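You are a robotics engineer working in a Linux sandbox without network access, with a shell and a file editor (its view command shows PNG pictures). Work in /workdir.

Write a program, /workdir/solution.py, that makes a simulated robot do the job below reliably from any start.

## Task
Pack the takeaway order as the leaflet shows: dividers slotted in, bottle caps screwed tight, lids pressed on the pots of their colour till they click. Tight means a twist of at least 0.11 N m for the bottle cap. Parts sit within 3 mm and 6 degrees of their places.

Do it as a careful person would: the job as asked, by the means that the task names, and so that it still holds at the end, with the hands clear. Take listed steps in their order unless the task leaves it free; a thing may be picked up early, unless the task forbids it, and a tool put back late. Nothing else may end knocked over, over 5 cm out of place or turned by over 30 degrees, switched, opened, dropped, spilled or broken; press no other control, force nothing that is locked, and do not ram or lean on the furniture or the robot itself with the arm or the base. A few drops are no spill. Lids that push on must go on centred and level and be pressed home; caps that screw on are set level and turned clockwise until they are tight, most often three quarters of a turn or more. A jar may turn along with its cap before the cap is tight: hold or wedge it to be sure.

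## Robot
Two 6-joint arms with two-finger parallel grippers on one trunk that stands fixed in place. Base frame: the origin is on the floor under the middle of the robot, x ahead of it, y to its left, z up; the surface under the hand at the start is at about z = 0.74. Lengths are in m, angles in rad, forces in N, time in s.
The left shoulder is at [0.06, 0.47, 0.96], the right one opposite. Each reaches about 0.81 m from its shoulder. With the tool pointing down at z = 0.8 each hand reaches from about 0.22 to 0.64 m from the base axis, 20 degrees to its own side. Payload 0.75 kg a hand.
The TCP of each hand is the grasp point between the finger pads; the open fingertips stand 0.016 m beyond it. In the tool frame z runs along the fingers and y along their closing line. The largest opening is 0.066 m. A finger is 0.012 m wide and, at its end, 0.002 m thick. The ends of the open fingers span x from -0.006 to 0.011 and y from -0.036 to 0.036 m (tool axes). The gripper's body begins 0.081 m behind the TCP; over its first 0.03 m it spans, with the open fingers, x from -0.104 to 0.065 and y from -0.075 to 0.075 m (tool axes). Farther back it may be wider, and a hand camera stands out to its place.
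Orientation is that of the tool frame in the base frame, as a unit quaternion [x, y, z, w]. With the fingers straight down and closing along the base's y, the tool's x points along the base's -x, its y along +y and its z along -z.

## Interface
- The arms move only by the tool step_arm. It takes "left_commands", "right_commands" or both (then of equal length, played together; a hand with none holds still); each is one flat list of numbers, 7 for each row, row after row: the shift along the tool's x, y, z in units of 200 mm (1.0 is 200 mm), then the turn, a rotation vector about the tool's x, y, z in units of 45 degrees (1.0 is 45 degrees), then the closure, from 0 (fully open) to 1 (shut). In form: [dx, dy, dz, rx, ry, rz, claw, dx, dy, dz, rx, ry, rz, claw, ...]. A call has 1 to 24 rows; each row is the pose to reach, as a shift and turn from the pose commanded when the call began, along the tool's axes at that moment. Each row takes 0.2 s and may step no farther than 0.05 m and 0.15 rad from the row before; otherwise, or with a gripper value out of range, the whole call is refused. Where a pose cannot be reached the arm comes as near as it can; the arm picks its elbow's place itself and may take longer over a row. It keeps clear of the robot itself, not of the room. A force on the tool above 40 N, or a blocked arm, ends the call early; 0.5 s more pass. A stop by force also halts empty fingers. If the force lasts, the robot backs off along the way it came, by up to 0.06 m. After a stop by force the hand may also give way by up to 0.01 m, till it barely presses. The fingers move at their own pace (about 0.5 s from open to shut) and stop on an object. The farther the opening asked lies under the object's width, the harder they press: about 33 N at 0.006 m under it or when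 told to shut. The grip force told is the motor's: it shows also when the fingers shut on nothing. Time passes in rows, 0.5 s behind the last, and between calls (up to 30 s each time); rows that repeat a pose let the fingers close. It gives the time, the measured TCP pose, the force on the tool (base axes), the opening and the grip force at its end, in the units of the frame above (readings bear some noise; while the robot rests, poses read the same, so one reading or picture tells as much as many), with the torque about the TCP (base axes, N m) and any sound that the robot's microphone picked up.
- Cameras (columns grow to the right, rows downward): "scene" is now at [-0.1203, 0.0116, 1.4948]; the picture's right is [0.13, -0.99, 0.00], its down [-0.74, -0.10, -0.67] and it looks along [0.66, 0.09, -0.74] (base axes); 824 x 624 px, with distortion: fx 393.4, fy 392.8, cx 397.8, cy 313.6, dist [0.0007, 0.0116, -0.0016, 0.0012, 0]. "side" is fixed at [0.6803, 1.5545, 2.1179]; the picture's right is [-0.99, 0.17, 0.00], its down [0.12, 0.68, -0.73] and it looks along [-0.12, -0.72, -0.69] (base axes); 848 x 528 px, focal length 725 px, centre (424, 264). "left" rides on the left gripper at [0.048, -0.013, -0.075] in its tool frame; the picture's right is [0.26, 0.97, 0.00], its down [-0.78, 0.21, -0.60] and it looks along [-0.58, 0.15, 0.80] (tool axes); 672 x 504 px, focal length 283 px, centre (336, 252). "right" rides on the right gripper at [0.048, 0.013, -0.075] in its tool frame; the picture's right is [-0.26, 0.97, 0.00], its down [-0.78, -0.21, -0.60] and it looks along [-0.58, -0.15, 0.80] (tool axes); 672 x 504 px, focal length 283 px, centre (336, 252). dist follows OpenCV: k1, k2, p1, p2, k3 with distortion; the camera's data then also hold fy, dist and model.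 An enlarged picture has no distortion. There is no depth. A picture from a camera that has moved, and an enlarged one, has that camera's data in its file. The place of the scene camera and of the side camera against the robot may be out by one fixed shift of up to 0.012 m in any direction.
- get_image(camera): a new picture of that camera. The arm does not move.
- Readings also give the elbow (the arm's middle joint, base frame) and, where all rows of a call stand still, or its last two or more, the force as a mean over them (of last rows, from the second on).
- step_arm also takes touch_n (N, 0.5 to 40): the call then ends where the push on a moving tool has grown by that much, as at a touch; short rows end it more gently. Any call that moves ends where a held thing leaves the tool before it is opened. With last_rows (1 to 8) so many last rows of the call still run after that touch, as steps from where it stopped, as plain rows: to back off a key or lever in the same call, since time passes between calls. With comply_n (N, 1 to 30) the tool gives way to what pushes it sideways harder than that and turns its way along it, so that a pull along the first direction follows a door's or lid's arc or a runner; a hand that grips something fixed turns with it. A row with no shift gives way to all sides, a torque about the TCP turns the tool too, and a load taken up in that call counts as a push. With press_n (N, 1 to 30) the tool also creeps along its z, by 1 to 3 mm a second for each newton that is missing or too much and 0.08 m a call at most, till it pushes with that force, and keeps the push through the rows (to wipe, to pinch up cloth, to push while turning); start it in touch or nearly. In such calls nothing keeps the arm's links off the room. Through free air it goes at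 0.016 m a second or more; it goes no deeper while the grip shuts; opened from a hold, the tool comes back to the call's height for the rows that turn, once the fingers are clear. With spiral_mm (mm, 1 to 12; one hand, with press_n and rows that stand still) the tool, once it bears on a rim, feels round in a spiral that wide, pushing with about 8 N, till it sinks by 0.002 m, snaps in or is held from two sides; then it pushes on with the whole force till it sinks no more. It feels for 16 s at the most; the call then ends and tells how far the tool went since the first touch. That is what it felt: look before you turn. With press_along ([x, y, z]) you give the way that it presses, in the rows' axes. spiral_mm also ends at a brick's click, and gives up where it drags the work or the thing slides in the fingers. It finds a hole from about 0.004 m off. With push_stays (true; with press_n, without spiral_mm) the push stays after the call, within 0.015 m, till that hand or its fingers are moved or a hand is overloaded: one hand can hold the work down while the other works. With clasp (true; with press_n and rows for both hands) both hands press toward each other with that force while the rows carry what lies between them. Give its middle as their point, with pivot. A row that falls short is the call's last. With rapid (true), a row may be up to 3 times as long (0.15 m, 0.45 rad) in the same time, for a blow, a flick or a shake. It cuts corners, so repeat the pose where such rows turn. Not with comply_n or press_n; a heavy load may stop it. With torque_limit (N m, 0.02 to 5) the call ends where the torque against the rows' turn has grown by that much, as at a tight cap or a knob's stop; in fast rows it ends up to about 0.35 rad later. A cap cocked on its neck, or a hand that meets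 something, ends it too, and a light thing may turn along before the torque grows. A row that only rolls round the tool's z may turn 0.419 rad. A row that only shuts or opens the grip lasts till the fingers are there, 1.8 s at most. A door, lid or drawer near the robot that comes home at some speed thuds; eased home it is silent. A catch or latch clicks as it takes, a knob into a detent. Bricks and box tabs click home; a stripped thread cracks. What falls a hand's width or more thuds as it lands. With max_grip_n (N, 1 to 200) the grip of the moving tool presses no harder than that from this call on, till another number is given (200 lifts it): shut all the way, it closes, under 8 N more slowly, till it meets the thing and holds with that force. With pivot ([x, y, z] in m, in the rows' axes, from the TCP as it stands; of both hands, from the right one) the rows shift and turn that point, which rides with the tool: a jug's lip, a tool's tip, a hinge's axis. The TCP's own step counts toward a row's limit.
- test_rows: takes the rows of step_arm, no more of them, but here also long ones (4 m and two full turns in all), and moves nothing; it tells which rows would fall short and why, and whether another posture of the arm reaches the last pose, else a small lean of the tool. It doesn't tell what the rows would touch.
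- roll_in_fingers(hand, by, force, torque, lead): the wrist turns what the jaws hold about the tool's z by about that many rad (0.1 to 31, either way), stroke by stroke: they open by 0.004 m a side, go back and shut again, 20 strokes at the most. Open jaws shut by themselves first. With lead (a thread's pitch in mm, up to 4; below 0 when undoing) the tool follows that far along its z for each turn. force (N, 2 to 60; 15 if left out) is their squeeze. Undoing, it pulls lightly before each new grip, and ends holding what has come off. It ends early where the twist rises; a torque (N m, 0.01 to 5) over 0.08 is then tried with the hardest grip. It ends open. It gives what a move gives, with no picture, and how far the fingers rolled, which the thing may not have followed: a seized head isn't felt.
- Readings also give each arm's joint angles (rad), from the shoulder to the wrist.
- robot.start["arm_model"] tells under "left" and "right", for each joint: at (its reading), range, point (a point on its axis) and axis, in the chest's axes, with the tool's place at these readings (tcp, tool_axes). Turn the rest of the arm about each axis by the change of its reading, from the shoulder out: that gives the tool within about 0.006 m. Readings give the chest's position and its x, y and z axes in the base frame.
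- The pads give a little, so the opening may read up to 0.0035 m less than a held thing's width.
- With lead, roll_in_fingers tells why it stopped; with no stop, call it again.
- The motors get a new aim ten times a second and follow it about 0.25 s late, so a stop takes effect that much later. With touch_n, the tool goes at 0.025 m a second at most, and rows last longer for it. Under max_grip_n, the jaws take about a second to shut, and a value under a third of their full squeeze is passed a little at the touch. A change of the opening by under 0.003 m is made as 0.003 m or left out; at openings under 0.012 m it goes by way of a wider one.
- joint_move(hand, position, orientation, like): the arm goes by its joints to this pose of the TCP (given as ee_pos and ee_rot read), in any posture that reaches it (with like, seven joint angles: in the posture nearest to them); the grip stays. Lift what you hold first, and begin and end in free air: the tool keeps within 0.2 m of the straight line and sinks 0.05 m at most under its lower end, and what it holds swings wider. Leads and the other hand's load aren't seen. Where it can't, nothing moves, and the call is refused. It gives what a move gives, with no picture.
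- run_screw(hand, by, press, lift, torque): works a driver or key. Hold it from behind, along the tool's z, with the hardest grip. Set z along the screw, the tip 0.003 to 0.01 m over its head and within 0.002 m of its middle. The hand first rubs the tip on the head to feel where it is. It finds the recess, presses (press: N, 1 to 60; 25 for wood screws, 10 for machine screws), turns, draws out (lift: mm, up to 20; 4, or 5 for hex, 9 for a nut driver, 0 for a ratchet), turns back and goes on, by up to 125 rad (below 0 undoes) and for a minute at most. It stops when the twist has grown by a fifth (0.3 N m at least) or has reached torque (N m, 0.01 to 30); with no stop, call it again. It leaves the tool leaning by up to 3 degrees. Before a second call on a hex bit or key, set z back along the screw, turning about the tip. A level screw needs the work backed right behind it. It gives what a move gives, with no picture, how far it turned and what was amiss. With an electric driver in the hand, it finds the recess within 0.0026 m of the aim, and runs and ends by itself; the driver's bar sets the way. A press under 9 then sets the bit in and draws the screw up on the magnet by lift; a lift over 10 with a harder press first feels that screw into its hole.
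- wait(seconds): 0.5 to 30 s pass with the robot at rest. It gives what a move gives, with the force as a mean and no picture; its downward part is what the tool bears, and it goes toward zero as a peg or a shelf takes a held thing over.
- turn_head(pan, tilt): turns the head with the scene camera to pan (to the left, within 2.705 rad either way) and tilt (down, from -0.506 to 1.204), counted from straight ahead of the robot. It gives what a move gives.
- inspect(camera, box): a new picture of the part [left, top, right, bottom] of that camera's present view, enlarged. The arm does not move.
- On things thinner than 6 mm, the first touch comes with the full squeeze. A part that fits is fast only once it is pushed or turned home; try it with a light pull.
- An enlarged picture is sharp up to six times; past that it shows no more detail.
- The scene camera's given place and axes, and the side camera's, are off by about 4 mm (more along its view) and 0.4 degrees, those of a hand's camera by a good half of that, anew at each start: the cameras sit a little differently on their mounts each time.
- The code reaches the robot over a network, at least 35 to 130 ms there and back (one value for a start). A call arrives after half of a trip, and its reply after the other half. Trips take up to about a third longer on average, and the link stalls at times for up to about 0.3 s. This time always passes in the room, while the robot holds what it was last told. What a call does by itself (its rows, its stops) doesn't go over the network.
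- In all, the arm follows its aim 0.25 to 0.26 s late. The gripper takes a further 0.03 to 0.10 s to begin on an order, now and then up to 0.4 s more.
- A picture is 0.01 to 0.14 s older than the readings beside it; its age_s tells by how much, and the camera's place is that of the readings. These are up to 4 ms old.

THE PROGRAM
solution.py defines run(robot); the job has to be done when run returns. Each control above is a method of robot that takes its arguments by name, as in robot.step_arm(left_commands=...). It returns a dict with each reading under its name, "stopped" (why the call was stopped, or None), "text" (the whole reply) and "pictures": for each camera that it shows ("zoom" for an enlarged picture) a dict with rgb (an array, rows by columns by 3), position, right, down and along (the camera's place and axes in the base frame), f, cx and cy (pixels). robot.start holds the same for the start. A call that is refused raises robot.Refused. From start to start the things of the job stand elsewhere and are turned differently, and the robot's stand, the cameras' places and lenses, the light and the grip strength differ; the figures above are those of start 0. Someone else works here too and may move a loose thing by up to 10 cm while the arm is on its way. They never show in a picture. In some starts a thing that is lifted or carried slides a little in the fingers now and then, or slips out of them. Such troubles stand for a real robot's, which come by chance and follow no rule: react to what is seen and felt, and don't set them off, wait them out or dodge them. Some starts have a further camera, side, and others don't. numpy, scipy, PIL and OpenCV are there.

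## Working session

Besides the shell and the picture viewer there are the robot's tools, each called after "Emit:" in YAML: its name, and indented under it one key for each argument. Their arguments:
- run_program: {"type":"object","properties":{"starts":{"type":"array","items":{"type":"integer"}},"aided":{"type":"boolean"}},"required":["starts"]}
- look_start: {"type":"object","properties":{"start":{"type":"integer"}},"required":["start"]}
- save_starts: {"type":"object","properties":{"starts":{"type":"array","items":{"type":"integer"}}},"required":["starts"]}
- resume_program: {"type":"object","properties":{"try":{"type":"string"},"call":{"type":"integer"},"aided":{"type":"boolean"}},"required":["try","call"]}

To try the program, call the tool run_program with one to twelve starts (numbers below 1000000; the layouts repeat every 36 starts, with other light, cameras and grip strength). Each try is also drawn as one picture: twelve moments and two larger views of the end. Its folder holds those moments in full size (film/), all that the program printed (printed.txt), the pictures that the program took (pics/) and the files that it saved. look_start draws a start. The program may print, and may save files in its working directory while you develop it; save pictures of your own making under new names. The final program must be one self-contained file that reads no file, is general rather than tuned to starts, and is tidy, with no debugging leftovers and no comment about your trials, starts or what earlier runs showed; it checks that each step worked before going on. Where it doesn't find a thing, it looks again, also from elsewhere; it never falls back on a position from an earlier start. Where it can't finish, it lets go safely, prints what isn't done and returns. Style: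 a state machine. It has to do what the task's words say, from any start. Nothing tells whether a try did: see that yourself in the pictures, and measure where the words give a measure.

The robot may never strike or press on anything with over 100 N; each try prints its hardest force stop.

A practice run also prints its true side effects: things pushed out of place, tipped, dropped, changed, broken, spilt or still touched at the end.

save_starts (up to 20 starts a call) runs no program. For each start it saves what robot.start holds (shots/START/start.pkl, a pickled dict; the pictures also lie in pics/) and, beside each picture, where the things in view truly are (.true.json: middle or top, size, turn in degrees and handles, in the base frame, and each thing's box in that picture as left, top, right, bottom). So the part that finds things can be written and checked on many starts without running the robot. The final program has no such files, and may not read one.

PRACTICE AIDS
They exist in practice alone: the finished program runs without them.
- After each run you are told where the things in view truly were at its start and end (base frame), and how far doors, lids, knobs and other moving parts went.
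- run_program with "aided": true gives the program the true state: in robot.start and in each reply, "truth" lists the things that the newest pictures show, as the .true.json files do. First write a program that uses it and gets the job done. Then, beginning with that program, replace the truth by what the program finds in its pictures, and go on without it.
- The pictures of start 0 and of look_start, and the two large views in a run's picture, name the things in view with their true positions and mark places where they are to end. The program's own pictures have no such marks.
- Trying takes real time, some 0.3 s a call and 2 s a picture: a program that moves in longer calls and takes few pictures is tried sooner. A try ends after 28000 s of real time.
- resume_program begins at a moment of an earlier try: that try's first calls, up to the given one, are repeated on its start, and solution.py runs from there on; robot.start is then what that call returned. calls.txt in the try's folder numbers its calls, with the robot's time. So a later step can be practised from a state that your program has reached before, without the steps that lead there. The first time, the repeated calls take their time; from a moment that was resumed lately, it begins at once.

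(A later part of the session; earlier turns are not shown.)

```bash
cd /workdir; cat src/30_vision.py
```

```text
# ------------------------------------------------------------------------------------------------------ vision

class View:
    """A picture, with its colours scaled so that the table is a neutral grey of 128."""

    def __init__(self, picture, grey):
        self.f, self.centre = picture['f'], np.array([picture['cx'], picture['cy']])
        self.size = np.array(picture['rgb'].shape[1::-1])
        self.rgb = cv2.GaussianBlur(picture['rgb'].astype(np.float32), (0, 0), 0.7) * np.float32(128 / grey)
        self.channels = {}

    def project(self, X):
        return self.centre + self.f * X[..., :2] / np.maximum(X[..., 2:], 1e-3)

    def contains(self, pixels, border=3):
        return np.all((pixels > border) & (pixels < self.size - border), -1)

    def look_up(self, image, X):
        """An image's values where points in the camera's frame show; zero for those out of view."""
        pixels = self.project(X)
        x, y = np.moveaxis(np.clip(pixels, 0, self.size - 1).astype(int), -1, 0)
        return image[y, x] * (self.contains(pixels, 0) & (X[..., 2] > 0.01))

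    def channel(self, which):
        if which not in self.channels:
            r, g, b = cv2.split(self.rgb)
            self.channels[which] = {LIGHT: lambda: (r + g + b) / 3, DARK: lambda: (r + g + b) / -3,
                                    WARM: lambda: 1.5 * r - 0.5 * b, BLUE: lambda: b - r,
                                    RED: lambda: r - g - np.abs(g - b), GREEN: lambda: 1.5 * (g - r),
                                    YELLOW: lambda: 1.5 * np.minimum(r, g) - 0.5 * r - b,
                                    ANY: lambda: self.rgb}[which]()
        return self.channels[which]

    def shows(self, colour, scale):
        """Where the picture has a colour; `scale` is roughly how many pixels a metre covers."""
        rgb = cv2.GaussianBlur(self.rgb, (0, 0), 4 * MM * scale) if colour == 'toast' else self.rgb
        r, g, b = cv2.split(rgb / (rgb.max(2, keepdims=True) + 10))
        light, blue = rgb.max(2), b - r > 0.3
        from_blue = cv2.distanceTransform(np.uint8(~blue), cv2.DIST_L2, 3) / scale
        if colour == 'rack':
            return cv2.distanceTransform(np.uint8(from_blue < 0.022), cv2.DIST_L2, 3) / scale > 0.02
        return {'blue': blue,
                'table': (np.abs(r - g) < 0.05) & (np.abs(g - b) < 0.05) & (light > 90) & (light < 150),
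                'bottle': blue | (from_blue < 0.06) & (light > 140) & (np.abs(r - b) < 0.3),
                'red': (r - g > 0.42) & (np.abs(g - b) < 0.22),
                'yellow': (g - b > 0.42) & (r > g),
                'green': (g - r > 0.1) & (g - b > 0.15),
                'board': (light > 140) & (r - b > 0.02) & (r - b < 0.3),
                'card': (r - g > 0.1) & (r - g < 0.5) & (g - b > 0.1) & (g - b < 0.45),
                'toast': ((r - g > 0.06) & (light > 115) | (r - b > 0.05) & (light > 190)) & (r - g < 0.5) & (g - b < 0.14),
                'paper': light > 165}[colour]

    def covered(self, bodies, margin):
        """The pixels that some bodies, each with its pose in the camera's frame, take up."""
        mask = np.zeros(self.size[::-1], np.uint8)
        for body, M in bodies:
            for part in body.parts:
                seen = clip_to_front(carry(M, part))
                if len(seen):
                    outline = cv2.convexHull(np.clip(self.project(seen), -3e4, 3e4).astype(np.int32))
                    cv2.fillConvexPoly(mask, outline, 1)
        return cv2.dilate(mask, np.ones((2 * margin + 1,) * 2, np.uint8)) > 0

    def slopes(self, channel, pixels, normals, reach):
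        """Offsets along the normals, and how steeply the channel rises there."""
        s = np.arange(-np.ceil(reach) - 1, np.ceil(reach) + 1.01, 0.5)
        across = normals[:, None, ::-1] * [1, -1]
        spots = pixels[:, None] + s[:, None] * normals[:, None]
        profile = sum(sample(self.channel(channel), spots + k * across) for k in (-1.2, 0, 1.2)) / 3
        slope = profile[:, 2:] - profile[:, :-2]
        return s[1:-1], norm(slope, axis=2) / 1.7 if channel == ANY else slope

    def edge_maps(self, channel, low, high, slack):
        """For each of eight directions, how well an edge shows within `slack` pixels, in a part of the picture."""
        part = self.channel(channel)[low[1]:high[1], low[0]:high[0]]
        gx, gy = cv2.Sobel(part, -1, 1, 0) / 8, cv2.Sobel(part, -1, 0, 1) / 8
        disc = cv2.getStructuringElement(cv2.MORPH_ELLIPSE, (2 * slack + 1,) * 2)
        maps = []
        for a in np.arange(8) * np.pi / 4:
            c, s = np.float32(np.cos(a)), np.float32(np.sin(a))
            along, across = c * gx + s * gy, s * gx - c * gy
            if channel == ANY:
                along, across = norm(along, axis=2) / 1.7, norm(across, axis=2) / 1.7
            strength = np.clip((along - np.abs(across) - 1.5) / 8, 0, 1)
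            maps.append(cv2.blur(cv2.dilate(strength, disc), (slack | 1,) * 2))
        return np.array(maps)


def clip_to_front(X, near=15 * MM):
    """Points that span the part of a convex set that lies in front of a camera."""
    front, back = X[X[:, 2] >= near], X[X[:, 2] < near]
    a, b = front[:, None], back[None]
    cuts = a + (b - a) * (near - a[..., 2:]) / (b[..., 2:] - a[..., 2:])
    return np.concatenate([front, cuts.reshape(-1, 3)])


def sample(image, pixels):
    spots = (pixels - 0.5).astype(np.float32)
    return cv2.remap(image, spots[..., 0], spots[..., 1], cv2.INTER_LINEAR, borderMode=cv2.BORDER_REPLICATE)


def outline_samples(view, M, points, bands):
    """Edge samples on the outline that a convex set of points has, seen from the camera."""
    seen = carry(M, points)
    if seen[:, 2].min() < 5 * MM:
        return np.zeros((0, 10))
    pixels = view.project(seen)
    order = cv2.convexHull(pixels.astype(np.float32), returnPoints=False)[:, 0]
    order = np.r_[order, order[0]]
    run = np.r_[0, np.cumsum(norm(np.diff(pixels[order], axis=0), axis=1))]
    count = int(np.clip(min(run[-1] / 3, norm(np.diff(points[order], axis=0), axis=1).sum() / (2 * MM)), 24, 130))
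    at = (np.arange(count) + 0.5) * run[-1] / count
    k = np.searchsorted(run, at) - 1
    a, b = points[order[k]], points[order[k + 1]]
    X = a + ((at - run[k]) / (run[k + 1] - run[k]))[:, None] * (b - a)
    rows = np.c_[X, (b - a) / norm(b - a, axis=1)[:, None], points.mean(0) - X, np.full(count, -1)]
    for low, high, channel in bands:
        rows[(X[:, 2] >= low * MM) & (X[:, 2] <= high * MM), 9] = channel
    return rows[rows[:, 9] >= 0]


def visible_samples(view, shape, M, screens):
    """The edge samples of a shape that should show in a view, when its pose in the camera's frame is M."""
    rows = [outline_samples(view, M, points, bands) for points, bands in shape.outlines]
    rows = np.concatenate(rows + ([] if shape.edges is None else [shape.edges]))
    seen = carry(M, rows[:, :3])
    keep = (seen[:, 2] > 20 * MM) & view.contains(view.project(seen))
    keep[keep] = ~shape.body.hides(inv(M)[:3, 3], rows[keep, :3])
    for body, to_body, alike, neighbour in screens:
        if keep.any():
            to_body = to_body if neighbour is None else neighbour @ inv(M)
            keep[keep] = ~body.hides(to_body[:3, 3], carry(to_body, seen[keep]), alike)
    return rows[keep]


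class Edges:
    """The edge samples of a rigid group of shapes, each given with its place in the group and its screens."""

    def __init__(self, view, group, M):
        rows = []
        for shape, place, screens in group:
            own = visible_samples(view, shape, M @ place, screens)
            R = place[:3, :3].T
            rows.append(np.c_[carry(place, own[:, :3]), own[:, 3:6] @ R, own[:, 6:9] @ R, own[:, 9]])
        rows = np.concatenate(rows)
        seen = carry(M, rows[:, :3])
        self.points, self.channels, self.pixels = rows[:, :3], rows[:, 9].astype(int), view.project(seen)
        lens = np.zeros((len(rows), 2, 3))
        lens[:, 0, 0] = lens[:, 1, 1] = view.f
        lens[:, :, 2] = view.centre - self.pixels
        moves = lens @ M[:3, :3] / seen[:, 2, None, None]
        self.flow = np.concatenate([moves, np.cross(self.points[:, None], moves)], 2)
        tangent, inward = (np.einsum('nij,nj->ni', moves, rows[:, k:k + 3]) for k in (3, 6))
        normals = tangent[:, ::-1] * [1, -1] / (norm(tangent, axis=1)[:, None] + 1e-9)
        self.normals = normals * np.where((normals * inward).sum(1) < 0, -1, 1)[:, None]
        self.rates = np.einsum('ni,nij->nj', self.normals, self.flow)

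    def __len__(self):
        return len(self.points)

    def spread(self, cov):
        """How many pixels the samples may be off, for a given covariance of the pose."""
        return np.sqrt(np.percentile(np.einsum('nij,jk,nik->n', self.flow, cov, self.flow), 80))

    def dim(self, view):
        """Which samples lie in the dark, where an edge may well not show."""
        sides = self.pixels + np.array([-2, 2])[:, None, None] * self.normals
        return sample(view.channel(LIGHT), sides).max(0) < 70

    def offsets(self, view, reach):
        """How far along its normal each sample finds its edge in the picture; NaN where it finds none."""
        found = np.full(len(self), np.nan)
        for channel in np.unique(self.channels):
            mine = np.flatnonzero(self.channels == channel)
            s, slope = view.slopes(channel, self.pixels[mine], self.normals[mine], reach)
            before, here, after = slope[:, :-2], slope[:, 1:-1], slope[:, 2:]
            peaks = (here >= before) & (here > after) & (here > 4)
            merit = peaks * np.sqrt(np.clip(here, 0, 40)) * np.exp(-0.7 * (s[1:-1] / reach) ** 2)
            best = np.arange(len(mine)), merit.argmax(1)
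            a, b, c = before[best], here[best], after[best]
            fine = s[1:-1][best[1]] + 0.25 * (a - c) / np.minimum(a - 2 * b + c, -1e-6)
            found[mine] = np.where(peaks[best], fine, np.nan)
        return found


@dataclass
class Fit:
    twist: np.ndarray           # from the expected pose to the fitted one
    weight: np.ndarray          # information that the picture holds on the twist
    pull: np.ndarray            # weight times the twist that the picture alone would give
    expected: int               # edge samples that should show
    matched: int                # those of them that do
    surprise: float             # squared Mahalanobis length of the twist
    felt: bool = False          # whether the fingers tell that the thing is there

    @property
    def share(self):
        return self.matched / max(self.expected, 1)

    @property
    def good(self):
        enough = 0.4 if self.felt and self.matched >= 50 else 0.55
        return self.share > enough and self.matched >= 12 and self.surprise < 30

    @property
    def merit(self):
        return self.matched / (self.expected + 10) - 0.004 * self.surprise

    def beats(self, other, lead):
        return self.good and self.matched >= 30 and self.share > max(0.7, other.share + lead)

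    def damped(self, floor):
        """Weight and pull, if the fit is trusted no further than the standard deviations of the floor."""
        damping = inv(np.eye(6) + self.weight * floor ** 2)
        return damping @ self.weight, damping @ self.pull

    def evidence(self, floor, cov):
        """The fit's log likelihood under some uncertainty of the expected pose, but for a constant."""
        weight, pull = self.damped(floor)
        spread = np.eye(6) + cov @ weight
        return (pull @ np.linalg.solve(spread, cov @ pull) - np.linalg.slogdet(spread)[1]) / 2


def guess_twists(view, edges, M, cov, rng):
    """A few poses within the uncertainty at which the picture shows many of the shape's edges, and their slack."""
    spread = edges.spread(cov)
    slack = int(np.clip(spread / 4, 2, 7))
    pick = np.unique(np.linspace(0, len(edges) - 1, 150).astype(int))
    points, channels = edges.points[pick], edges.channels[pick]
    bins = np.round(np.arctan2(*edges.normals[pick].T[::-1]) / (np.pi / 4)).astype(int) % 8
    low = np.maximum(edges.pixels.min(0) - 4 * spread - 12, 0).astype(int)
    high = np.minimum(edges.pixels.max(0) + 4 * spread + 12, view.size).astype(int)
    maps = {c: view.edge_maps(c, low, high, slack) for c in np.unique(channels)}
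    root, precision = np.linalg.cholesky(cov), inv(cov)

    def rate(twists):
        pixels = view.project(carry(M @ from_twist(twists), points))
        inside = np.all((pixels >= low) & (pixels < high), -1)
        x, y = np.moveaxis(np.clip(pixels - low, 0, high - low - 1).astype(int), -1, 0)
        total = sum((m[bins[channels == c], y[:, channels == c], x[:, channels == c]] * inside[:, channels == c]).sum(1)
                    for c, m in maps.items())
        return total / len(pick) - 0.004 * np.einsum('ni,ij,nj->n', twists, precision, twists)

    twists = 1.3 * rng.standard_normal((int(np.clip(12 * spread ** 2, 200, 2500)), 6)) @ root.T
    for scale in (0.3, 0.12):
        best = twists[np.argsort(-rate(twists))[:25]]
        twists = np.r_[best, np.repeat(best, 16, 0) + scale * rng.standard_normal((400, 6)) @ root.T]
    guesses = []
    for twist in twists[np.argsort(-rate(twists))]:
        if all(np.abs(edges.rates @ (twist - other)).mean() > slack for other in guesses):
            guesses.append(twist)
        if len(guesses) == 3:
            break
    return guesses, slack


def refine(view, group, M, cov, twist, reach):
    """Robust least squares on the edges, with an unknown common bias of the edges as a seventh value."""
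    prior = np.zeros((7, 7))
    prior[:6, :6], prior[6, 6] = inv(cov), 1 / 0.3 ** 2
    reaches = [r for r in (reach, reach / 2) if r > 2.2] + [2.0, 1.5]
    for reach in reaches:
        edges = Edges(view, group, M @ from_twist(twist))
        offsets = edges.offsets(view, reach)
        ok = np.isfinite(offsets)
        if ok.sum() < 8:
            return Fit(twist, np.zeros((6, 6)), np.zeros(6), len(edges), 0, 0.0)
        J, offsets = np.c_[edges.rates, edges.channels != ANY][ok], offsets[ok]
        step = np.zeros(7)
        for scale in np.array([0.8, 0.5, 0.35, 0.3]) * reach:
            w = min(1, 50 / ok.sum()) / (0.3 * reach) ** 2 / (1 + ((offsets - J @ step) / scale) ** 2) ** 2
            H, g = J.T * w @ J, J.T * w @ offsets
            step = np.linalg.solve(H + prior, g - prior[:, :6] @ twist)
        start, twist = twist, to_twist(from_twist(twist) @ from_twist(step[:6]))
    share = H[:6, 6] / (H[6, 6] + prior[6, 6])
    weight = H[:6, :6] - np.outer(share, H[6, :6])
    ok[ok] = np.abs(offsets - J @ step) < 0.9
    return Fit(twist, weight, g[:6] - share * g[6] + weight @ start, int(len(edges) - 0.6 * (edges.dim(view) & ~ok).sum()),
               int(ok.sum()), twist @ prior[:6, :6] @ twist)


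def fit_group(view, group, M, cov, rng):
    """Fits a group near its expected pose M in the camera's frame. None if too little of it should show."""
    edges = Edges(view, group, M)
    if len(edges) < 16:
        return None
    if len(group) == 1 and group[0][0].round:
        cov = cov * np.outer(*[[1, 1, 1, 1, 1, 0]] * 2)
    cov = cov + np.diag([0.1 * MM] * 3 + [0.05 * DEG] * 3) ** 2
    spread = edges.spread(cov)
    fits = [refine(view, group, M, cov, np.zeros(6), min(1 + 1.5 * spread, 8))]
    if spread > 1.2 and fits[0].share < (0.8 if spread < 6 else 0.92):
        guesses, slack = guess_twists(view, edges, M, cov, rng)
        fits += [refine(view, group, M, cov, guess, 1.5 * slack + 1) for guess in guesses]
    return max(fits, key=lambda fit: fit.merit)


def halo_of(corners, margin=10 * MM):
    """Points just outside the outline of some corners in the camera's frame, or of each in a stack of such sets."""
    ways = turn(2, np.arange(8) * np.pi / 4)[..., 0]
    outermost = (corners / np.maximum(corners[..., 2:], 1e-3) @ ways.T).argmax(-2)
    tips = np.take_along_axis(corners, outermost[..., None], -2) + margin * ways
    return np.concatenate([tips, (tips + np.roll(tips, 1, -2)) / 2], -2)


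class Colours:
    """Tells how well the colours of a picture fit a thing, with what rides on it, at poses in the camera's frame."""

    def __init__(self, view, members, scale, covered):
        self.view, self.halo = view, members[0][0].halo
        corners = np.concatenate([carry(place, shape.body.corners) for shape, place in members])
        self.corners = corners[ConvexHull(corners).vertices]
        coloured = members[:1] + [(shape, place) for shape, place in members[1:] if shape.colour != 'board']
        self.probes = np.concatenate([carry(place, shape.probes) for shape, place in coloured])
        shows = np.any([view.shows(colour, scale) for colour in {shape.colour for shape, _ in coloured}], 0)
        self.right, self.wrong = shows & ~covered, ~shows & ~covered
        if len(members) > 1 or self.halo is not None:
            self.wrong &= view.shows('table', scale)

    def shares(self, poses):
        """Of the probes that show the right colour, of those that show a wrong one, and of the halo that shows the right one."""
        probes = carry(poses, self.probes)
        halo = halo_of(carry(poses, self.corners)) if self.halo is None else carry(poses, self.halo)
        return [self.view.look_up(*pair).mean(-1) for pair in ((self.right, probes), (self.wrong, probes), (self.right, halo))]

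    def merit(self, poses, tolerance):
        """Positive where what speaks against a pose is within a share of what speaks for it."""
        right, wrong, spill = self.shares(poses)
        against = wrong + 0.6 * spill
        return np.where((right > 0.3) & (against < tolerance * right), (right - against) / (right + wrong + 0.2), 0)
```

```bash
cd /workdir; cat src/40_kinematics.py src/50_belief.py src/55_arm.py
```

```text
# -------------------------------------------------------------------------------------------------- kinematics

SIDES = {'left': 1, 'right': -1}
UPPER_ARM = np.array([0.06, 0.0, 0.3])
FOREARM = 0.3
HAND = 0.2
REACH = 0.592           # of the wrist's centre from the shoulder
OPENING = 66 * MM
JOINT_LOW = np.array([-3.0, -1.75, 0.56, -2.9, 0.25, -2.9])
JOINT_HIGH = np.array([3.0, 1.17, 2.9, 2.9, 2.1, 2.9])
WRIST_TO_TOOL = np.array([[0, 0, 1], [0, 1, 0], [-1, 0, 0.0]])
CAMERA_MOUNTS = {'left': [0.0479, -0.0126, -0.0755, -0.5432, -0.4187, 1.2648],
                 'right': [0.0479, 0.0128, -0.0757, -0.4477, -0.5833, 1.7590]}

# One finger, from its tip's inner face outwards, and the rest of the hand, in the tool's frame.
FINGERTIP = np.array([[-1.4, 0, 16], [8.6, 0, 16], [8.6, 1.6, 16], [-1.4, 1.6, 16], [-22.1, 5.6, -42],
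                      [15.6, 5.3, -42], [20.1, 27.4, -42], [-23.5, 27.4, -42]]) * MM
KNUCKLE = np.concatenate([FINGERTIP[4:], box((-28, 31), (6.5, 29), (-52, -59)), box((-24, 24), (7, 30), (-82, -83))])
PALM = (box((-30, 28), (-76, 76), (-81, -104)), box((-42, 42), (-20, 20), (-92, -106)),
        box((-26, 26), (-26, 26), (-104, -215)), box((-116, -58), (-23, 23), (-84, -142)),
        box((-60, -20), (-14, 14), (-108, -142)))
FINGER_SHAPES = {s: Shape(Body(FINGERTIP * [1, s, 1]), 'dark', ((FINGERTIP * [1, s, 1], ((-30, 20, DARK),)),))
                 for s in (1, -1)}
FINGER_BODIES = {s: Body(FINGERTIP * [1, s, 1], KNUCKLE * [1, s, 1]) for s in (1, -1)}
LENS_HOUSING = box((-11, 11), (-11, 11), (-25, -3))
FOREARM_BODY = Body(box((-30, 200), (-22, 22), (-22, 22)), box((200, 320), (-34, 34), (-30, 30)))
PLATFORM = Body(box((-300, 177), (-625, 625), (740, 835)),
                *[rings([(70, 830), (70, 990)], 12) + [0.06, 0.47 * s, 0] for s in (1, -1)])
UPPER_ARM_BODY = Body(box((-25, 25), (-30, 30), (-30, 300)), box((-25, 90), (-40, 40), (240, 330)))


def shoulder(side):
    return np.array([0.06, 0.47 * side, 0.96])


def link_poses(side, q):
    """Poses of upper arm, forearm and tool, and the joints' axes and points on them, from the shoulder."""
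    R1 = turn(2, -side * q[0]) @ turn(1, q[1])
    R2 = R1 @ turn(1, q[2] - np.pi / 2)
    R3 = R2 @ turn(0, -side * q[3])
    R5 = R3 @ turn(1, q[4]) @ turn(0, -side * q[5])
    p0, elbow = np.zeros(3), R1 @ UPPER_ARM
    wrist = elbow + FOREARM * R2[:, 0]
    axes = np.array([[0, 0, -side], R1[:, 1], R1[:, 1], -side * R2[:, 0], R3[:, 1], -side * R5[:, 0]])
    tool = pose(R5 @ WRIST_TO_TOOL, wrist + HAND * R5[:, 0])
    return pose(R1, p0), pose(R3, elbow), tool, axes, np.array([p0, p0, elbow, wrist, wrist, wrist])


def forward(side, q):
    return link_poses(side, q)[2]


def inverse(side, tools):
    """Joint angles, elbow up and wrist bent down, for a tool pose or a stack of them."""
    w = tools[..., :3, 3] - HAND * tools[..., :3, 2]
    upper, kink = norm(UPPER_ARM), np.arctan2(UPPER_ARM[0], UPPER_ARM[2])
    bend = np.arccos(np.clip(((w ** 2).sum(-1) - upper ** 2 - FOREARM ** 2) / (2 * upper * FOREARM), -1, 1))
    heading = np.arctan2(w[..., 1], w[..., 0])
    q1 = (np.arctan2(np.hypot(w[..., 0], w[..., 1]), w[..., 2]) - kink
          - np.arctan2(FOREARM * np.sin(bend), upper + FOREARM * np.cos(bend)))
    forearm = turn(2, heading) @ turn(1, q1 + bend + kink - np.pi / 2)
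    M = np.swapaxes(forearm, -1, -2) @ tools[..., :3, :3] @ WRIST_TO_TOOL.T
    return np.stack([-side * heading, q1, bend + kink, -side * np.arctan2(M[..., 1, 0], -M[..., 2, 0]),
                     np.arccos(np.clip(M[..., 0, 0], -1, 1)), -side * np.arctan2(M[..., 0, 1], M[..., 0, 2])], -1)


def pointing(heading, lean):
    """A tool that points down, leaning towards the heading, and closes along a level line."""
    return turn(2, heading) @ turn(1, -np.asarray(lean)) @ np.diag([-1.0, 1.0, -1.0])


def heading_of(tool):
    return np.arctan2(-tool[..., 0, 1], tool[..., 1, 1])


# ------------------------------------------------------------------------------------------------------ belief

def sigmas(across, up, tilt, yaw):
    """Standard deviations of a twist, from millimetres and degrees."""
    return np.array([across * MM, across * MM, up * MM, tilt * DEG, tilt * DEG, yaw * DEG])


class Filter:
    """Error-state Kalman filter over blocks of six values."""

    def __init__(self):
        self.cov = np.zeros((0, 0))
        self.blocks = []

    def add(self, block, sigma):
        block.span = slice(len(self.cov), len(self.cov) + 6)
        self.blocks.append(block)
        self.cov = np.pad(self.cov, (0, 6))
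        self.loosen(block, sigma)

    def loosen(self, block, sigma, keep=1.0):
        """Adds uncertainty to a block, of which only the share `keep` is remembered."""
        self.cov[block.span] *= keep
        self.cov[:, block.span] *= keep
        self.cov[block.span, block.span] += np.diag(np.square(sigma))

    def update(self, A, weight, pull):
        cross = self.cov @ A.T
        gain = cross @ inv(np.eye(6) + weight @ A @ cross)
        self.cov -= gain @ weight @ cross.T
        self.cov = (self.cov + self.cov.T) / 2
        change = gain @ pull
        for block in self.blocks:
            block.nudge(change[block.span])


class JointError:
    """By how much an arm's joints truly stand beyond their readings."""

    def __init__(self, belief, sigma):
        self.value = np.zeros(6)
        belief.add(self, sigma)

    def nudge(self, change):
        self.value = self.value + change


class Frame:
    """An uncertain pose, in the base frame or in that of a parent that carries it."""

    def __init__(self, belief, local, sigma, parent=None):
        self.belief, self.local, self.parent = belief, local, parent
        belief.add(self, sigma)

    def nudge(self, change):
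        self.local = self.local @ from_twist(change)

    @property
    def pose(self):
        return self.local if self.parent is None else self.parent.pose @ self.local

    @property
    def position(self):
        return self.pose[:3, 3]

    def sensitivity(self):
        """How the filter's values move this frame, as twists in the base frame."""
        J = np.zeros((6, len(self.belief.cov))) if self.parent is None else self.parent.sensitivity()
        J[:, self.span] = adjoint(self.pose)
        return J

    def sensitivity_from(self, other):
        """How they move it against another frame, as twists in its own frame."""
        return adjoint(inv(self.pose)) @ (self.sensitivity() - (0 if other is None else other.sensitivity()))

    def doubt(self, other):
        A = self.sensitivity_from(other)
        return A @ self.belief.cov @ A.T

    def attach(self, parent):
        """Hands the frame over to another parent without moving it."""
        A, cov = self.sensitivity_from(parent), self.belief.cov
        cov[self.span] = A @ cov
        cov[:, self.span] = cov @ A.T
        self.local, self.parent = (self.pose if parent is None else inv(parent.pose) @ self.pose), parent

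    def reset(self, parent, local, sigma):
        self.parent, self.local = parent, local
        self.belief.loosen(self, sigma, 0.0)

    def loosen(self, sigma):
        self.belief.loosen(self, sigma)

    @property
    def carried_by(self):
        return self.parent.carried_by if isinstance(self.parent, Frame) else self.parent


class Thing(Frame):
    def __init__(self, belief, kind):
        super().__init__(belief, np.eye(4), sigmas(1, 1, 1, 1))
        self.kind, self.shape = kind, SHAPES[kind]
        self.found = False          # whether its pose on its parent can be trusted
        self.slot = None            # its place in the carrier, once it is there
        self.origin = None          # its parent and its pose on that before it was last picked up
        self.steady = False         # whether it has been seen since the hand that holds it last moved
        self.fit = None             # how it showed in the latest picture that should have shown it

    @property
    def known(self):
        return self.found and (not isinstance(self.parent, Thing) or self.parent.known)

    @property
    def fast(self):
        """Whether it is a cap or a lid that has become one with the thing below."""
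        return self.slot is not None and self.slot.fast

    @property
    def root(self):
        return self.parent.root if isinstance(self.parent, Thing) else self

    def rides_on(self, other):
        return self.parent is other or isinstance(self.parent, Thing) and self.parent.rides_on(other)


class Camera(Frame):
    def __init__(self, belief, name, local, sigma, parent=None):
        super().__init__(belief, local, sigma, parent)
        self.name = name
        self.lens = self.grey = None


# --------------------------------------------------------------------------------------------------------- arm

JOINT_BIAS = np.array([0.7, 0.35, 0.5, 2.3, 2.0, 2.5]) * DEG
JOINT_DRIFT = np.array([0.07, 0.1, 0.12, 0.18, 0.18, 0.15]) * DEG
FRICTION = np.array([2.3, 14.0, 5.5, 3.4, 3.3, 2.5]) * 1e-3     # by how much each joint trails its command, rad
MOST_TRIM = np.array([4, 10, 12, 10, 12, 10]) * 1e-3            # that short moves may add to the commands, rad
STIFFNESS = np.array([200, 300, 250, 50, 50, 15.0])             # N m per rad


class Trouble(Exception):
    """A step didn't work out."""


def blend(a, b, t):
    """The pose at share t of the way from a to b, with the wrist's centre going straight."""
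    R = a[:3, :3] @ Rotation.from_rotvec(t * to_twist(inv(a) @ b)[3:]).as_matrix()
    wrist = (1 - t) * carry(a, [0, 0, -HAND]) + t * carry(b, [0, 0, -HAND])
    return pose(R, wrist + HAND * R[:, 2])


def length_in_rows(a, b, stride, swing):
    x = to_twist(inv(a) @ b)
    return max(norm(x[:3]) / stride, norm(x[3:]) / swing)


def resample(path, stride, swing, ease=False):
    """Evenly timed poses along a path, without its first one."""
    run = np.r_[0, np.cumsum([length_in_rows(a, b, stride, swing) + 1e-6 for a, b in zip(path, path[1:])])]
    if ease:
        t = np.linspace(0, 1, int(np.ceil(1.5 * run[-1])) + 2)[1:]
        marks = run[-1] * t * t * (3 - 2 * t)
    else:
        marks = np.concatenate([np.linspace(a, b, int(np.ceil(b - a)) + 1)[1:] for a, b in zip(run, run[1:])])
    legs = np.clip(np.searchsorted(run, marks - 1e-9) - 1, 0, len(path) - 2)
    return [blend(path[k], path[k + 1], (m - run[k]) / (run[k + 1] - run[k])) for k, m in zip(legs, marks)]


class Arm:
    """One arm: where it truly is, and moves that make up for the friction in its joints."""

    def __init__(self, world, name):
        self.world, self.name, self.side = world, name, SIDES[name]
        self.base = Frame(world.belief, pose(p=shoulder(self.side)), sigmas(6, 2, 0.12, 0.05))
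        self.bias = JointError(world.belief, JOINT_BIAS)
        self.drift = JointError(world.belief, JOINT_DRIFT)
        mount = from_twist(np.array(CAMERA_MOUNTS[name]))
        self.camera = Camera(world.belief, name, mount, sigmas(3, 4, 0.3, 0.3), self)
        self.palm = Body(*PALM, carry(mount, LENS_HOUSING))
        self.reading = None
        self.lag = np.zeros(6)          # command minus reading
        self.trim = np.zeros(6)         # what short moves have added to the command since the last long one
        self.claw = 0.0
        self.held = None

    def read(self, reply):
        q = np.delete(reply[self.name + '_joint angles'], 2)
        _, _, tool, axes, points = link_poses(self.side, q)
        J = np.cross(axes, tool[:3, 3] - points).T
        missing = reply[self.name + '_ee_pos'] - shoulder(self.side) - tool[:3, 3]
        q = q + J.T @ np.linalg.solve(J @ J.T + 0.01 * np.eye(3), missing)
        if self.reading is not None:
            way = norm((q - self.reading) * [1, 1, 1, 0.6, 0.6, 0.4])
            keep = np.exp(-way / 1.2) if way > 2e-3 else 1.0
            self.drift.value = self.drift.value * keep
            self.world.belief.loosen(self.drift, JOINT_DRIFT * np.sqrt(1 - keep ** 2), keep)
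        if self.held:
            self.held.steady = False
        self.reading = q
        self.opening = reply[self.name + '_grip_width']
        self.force = np.array(reply[self.name + '_contact_force'])
        self.torque = np.array(reply[self.name + '_ft_torque'])

    @property
    def error(self):
        return self.bias.value + self.drift.value

    @property
    def pose(self):
        return self.pose_at(self.reading)

    @property
    def grips(self):
        """Whether the fingers still stand as far apart as the held thing is wide."""
        return self.opening > max(0.6 * self.held.shape.size[1] - 4 * MM, 0.5 * MM)

    def pose_at(self, reading):
        return self.base.pose @ forward(self.side, reading + self.error)

    def sensitivity(self):
        _, _, _, axes, points = link_poses(self.side, self.reading + self.error)
        J = self.base.sensitivity()
        J[:, self.bias.span] = J[:, self.drift.span] = adjoint(self.base.pose) @ np.c_[np.cross(points, axes), axes].T
        return J

    def finger(self, s):
        return self.pose @ shift(y=s * self.opening / 2)

    def bodies(self):
        upper, forearm, tool = self.base.pose @ link_poses(self.side, self.reading + self.error)[:3]
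        return [(FINGER_BODIES[1], self.finger(1)), (FINGER_BODIES[-1], self.finger(-1)), (self.palm, tool),
                (FOREARM_BODY, forearm), (UPPER_ARM_BODY, upper)]

    def joints_for(self, tools):
        return inverse(self.side, inv(self.base.pose) @ tools) - self.error

    def reaches(self, tools, margin=0.0):
        q = self.joints_for(tools)
        return np.all((q >= JOINT_LOW + margin) & (q <= JOINT_HIGH - margin), -1)

    def send(self, commands, **options):
        """Plays commanded poses, given as they would read, in one call."""
        start = inv(forward(self.side, self.reading + self.lag))
        rows = [np.r_[to_twist(start @ c) / np.repeat([0.2, np.pi / 4], 3), self.claw] for c in commands]
        reply = self.world.robot.step_arm(**{self.name + '_commands': np.ravel(rows).tolist()}, **options)
        self.world.read(reply)
        return reply

    def follow(self, joints, **options):
        """Takes the joints through these readings. Each is led by as much as it trails in its direction."""
        last, lag, commands = self.reading, self.lag, [forward(self.side, self.reading + self.lag)]
        marks = []
        for q in joints:
            way = np.sign(q - last) * (np.abs(q - last) > 6e-4)
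            lag, last = np.where(way == 0, lag, way * FRICTION), np.where(way == 0, last, q)
            steps = resample([commands[-1], forward(self.side, last + lag)], 0.046, 0.14)
            commands += steps
            marks += [way] * len(steps)
        for k in range(0, len(marks), 24):
            before, part = self.reading, commands[k + 1:k + 25]
            reply = self.send(part, **options)
            self.note_lag(part[-1], self.reading - before, marks[k:k + 24], reply['stopped'])
            if reply['stopped']:
                break
        return reply

    def note_lag(self, command, moved, ways, stopped):
        """A joint that has just turned trails by its friction. What else it lacks after a long move is sag.

        After a short one it may as well be chance or an obstacle, so only a little of it is made up for.
        """
        way = np.zeros(6)
        for step in ways:
            way = np.where(step == 0, way, step)
        lag, trust = wrap(inverse(self.side, command) - self.reading), np.abs(moved).max() / 0.15
        sag = np.clip(trust, 0.4, 1) * (way != 0) * (lag - way * FRICTION)
        if stopped:
            self.lag, self.trim = np.zeros(6), np.zeros(6)
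        elif trust >= 1:
            self.lag, self.trim = lag - sag, np.zeros(6)
        else:
            trim = np.clip(self.trim + sag, -MOST_TRIM, MOST_TRIM)
            self.lag, self.trim = lag - (trim - self.trim), trim

    def wrist_fix(self, frame, goal):
        """Joint readings at which the wrist alone has put a frame in the tool straight above a goal, and turned like it."""
        M = self.pose @ frame
        axes, points = link_poses(self.side, self.reading + self.error)[3:]
        rates = np.c_[np.cross(axes, M[:3, 3] - self.base.position - points)[:, :2], axes[:, 2]]
        miss = np.r_[(goal - M)[:2, 3], wrap(yaw_of(goal) - yaw_of(M))]
        return self.reading + np.r_[0, 0, 0, np.linalg.solve(rates[3:].T, miss)]

    def slacken(self, lag):
        """Takes the command back to so far from the readings, so that the arm stops pushing."""
        self.send(resample([forward(self.side, self.reading + x) for x in (self.lag, lag)], 0.008, 0.14))
        self.lag = lag

    def relax(self):
        self.lag, self.trim = self.lag + self.trim, np.zeros(6)
        self.slacken(np.zeros(6))

    def set_opening(self, opening):
        self.claw = float(np.clip(1 - opening / OPENING, 0, 1))

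    def grip(self, opening, **options):
        self.set_opening(opening)
        return self.send([forward(self.side, self.reading + self.lag)], **options)


class Push:
    """A frame in an arm's tool that bears straight down on something, at whatever height it rests."""

    def __init__(self, arm, frame):
        self.arm, self.frame = arm, frame
        self.force = 0.0
        self.friction = FRICTION * np.sign(self.give(arm.reading).round(5))
        self.trim = np.zeros(6)

    def give(self, q):
        """By how much the joints yield to each newton."""
        _, _, tool, axes, points = link_poses(self.arm.side, q)
        return -np.cross(axes, (tool @ self.frame)[:3, 3] - points)[:, 2] / STIFFNESS

    def joints(self, goals):
        height = (self.arm.pose @ self.frame)[2, 3]
        return self.arm.joints_for(shift(z=height - goals[0][2, 3]) @ goals @ inv(self.frame))

    def step(self, goals, force, **options):
        """Takes the frame from over the first goal through the others, and makes up for how far it was pushed aside."""
        arm, joints = self.arm, self.joints(goals)
        commands = [forward(arm.side, arm.reading + arm.lag)]
        for last, q in zip(joints, joints[1:]):
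            self.friction = np.where(np.abs(q - last) > 1e-3, np.sign(q - last) * FRICTION, self.friction)
            commands.append(forward(arm.side, q + self.friction + force * self.give(q) + self.trim))
        reply = arm.send(resample(commands, 0.008, 0.14), **options)
        if reply['stopped']:
            self.force, arm.lag, self.trim = 0.0, np.zeros(6), np.zeros(6)
            self.friction = FRICTION * np.sign(self.give(arm.reading).round(5))
        else:
            self.force, arm.lag = force, wrap(inverse(arm.side, commands[-1]) - arm.reading)
            self.trim += 0.6 * (self.joints(goals[-1:])[0] - arm.reading) * [1, 1, 1, 1, 1, 0]
        return reply

    def build(self, goal, force):
        while self.force < force:
            if self.step(np.array([goal, goal]), min(self.force + 7, force))['stopped']:
                raise Trouble('the hand has met something hard')
```

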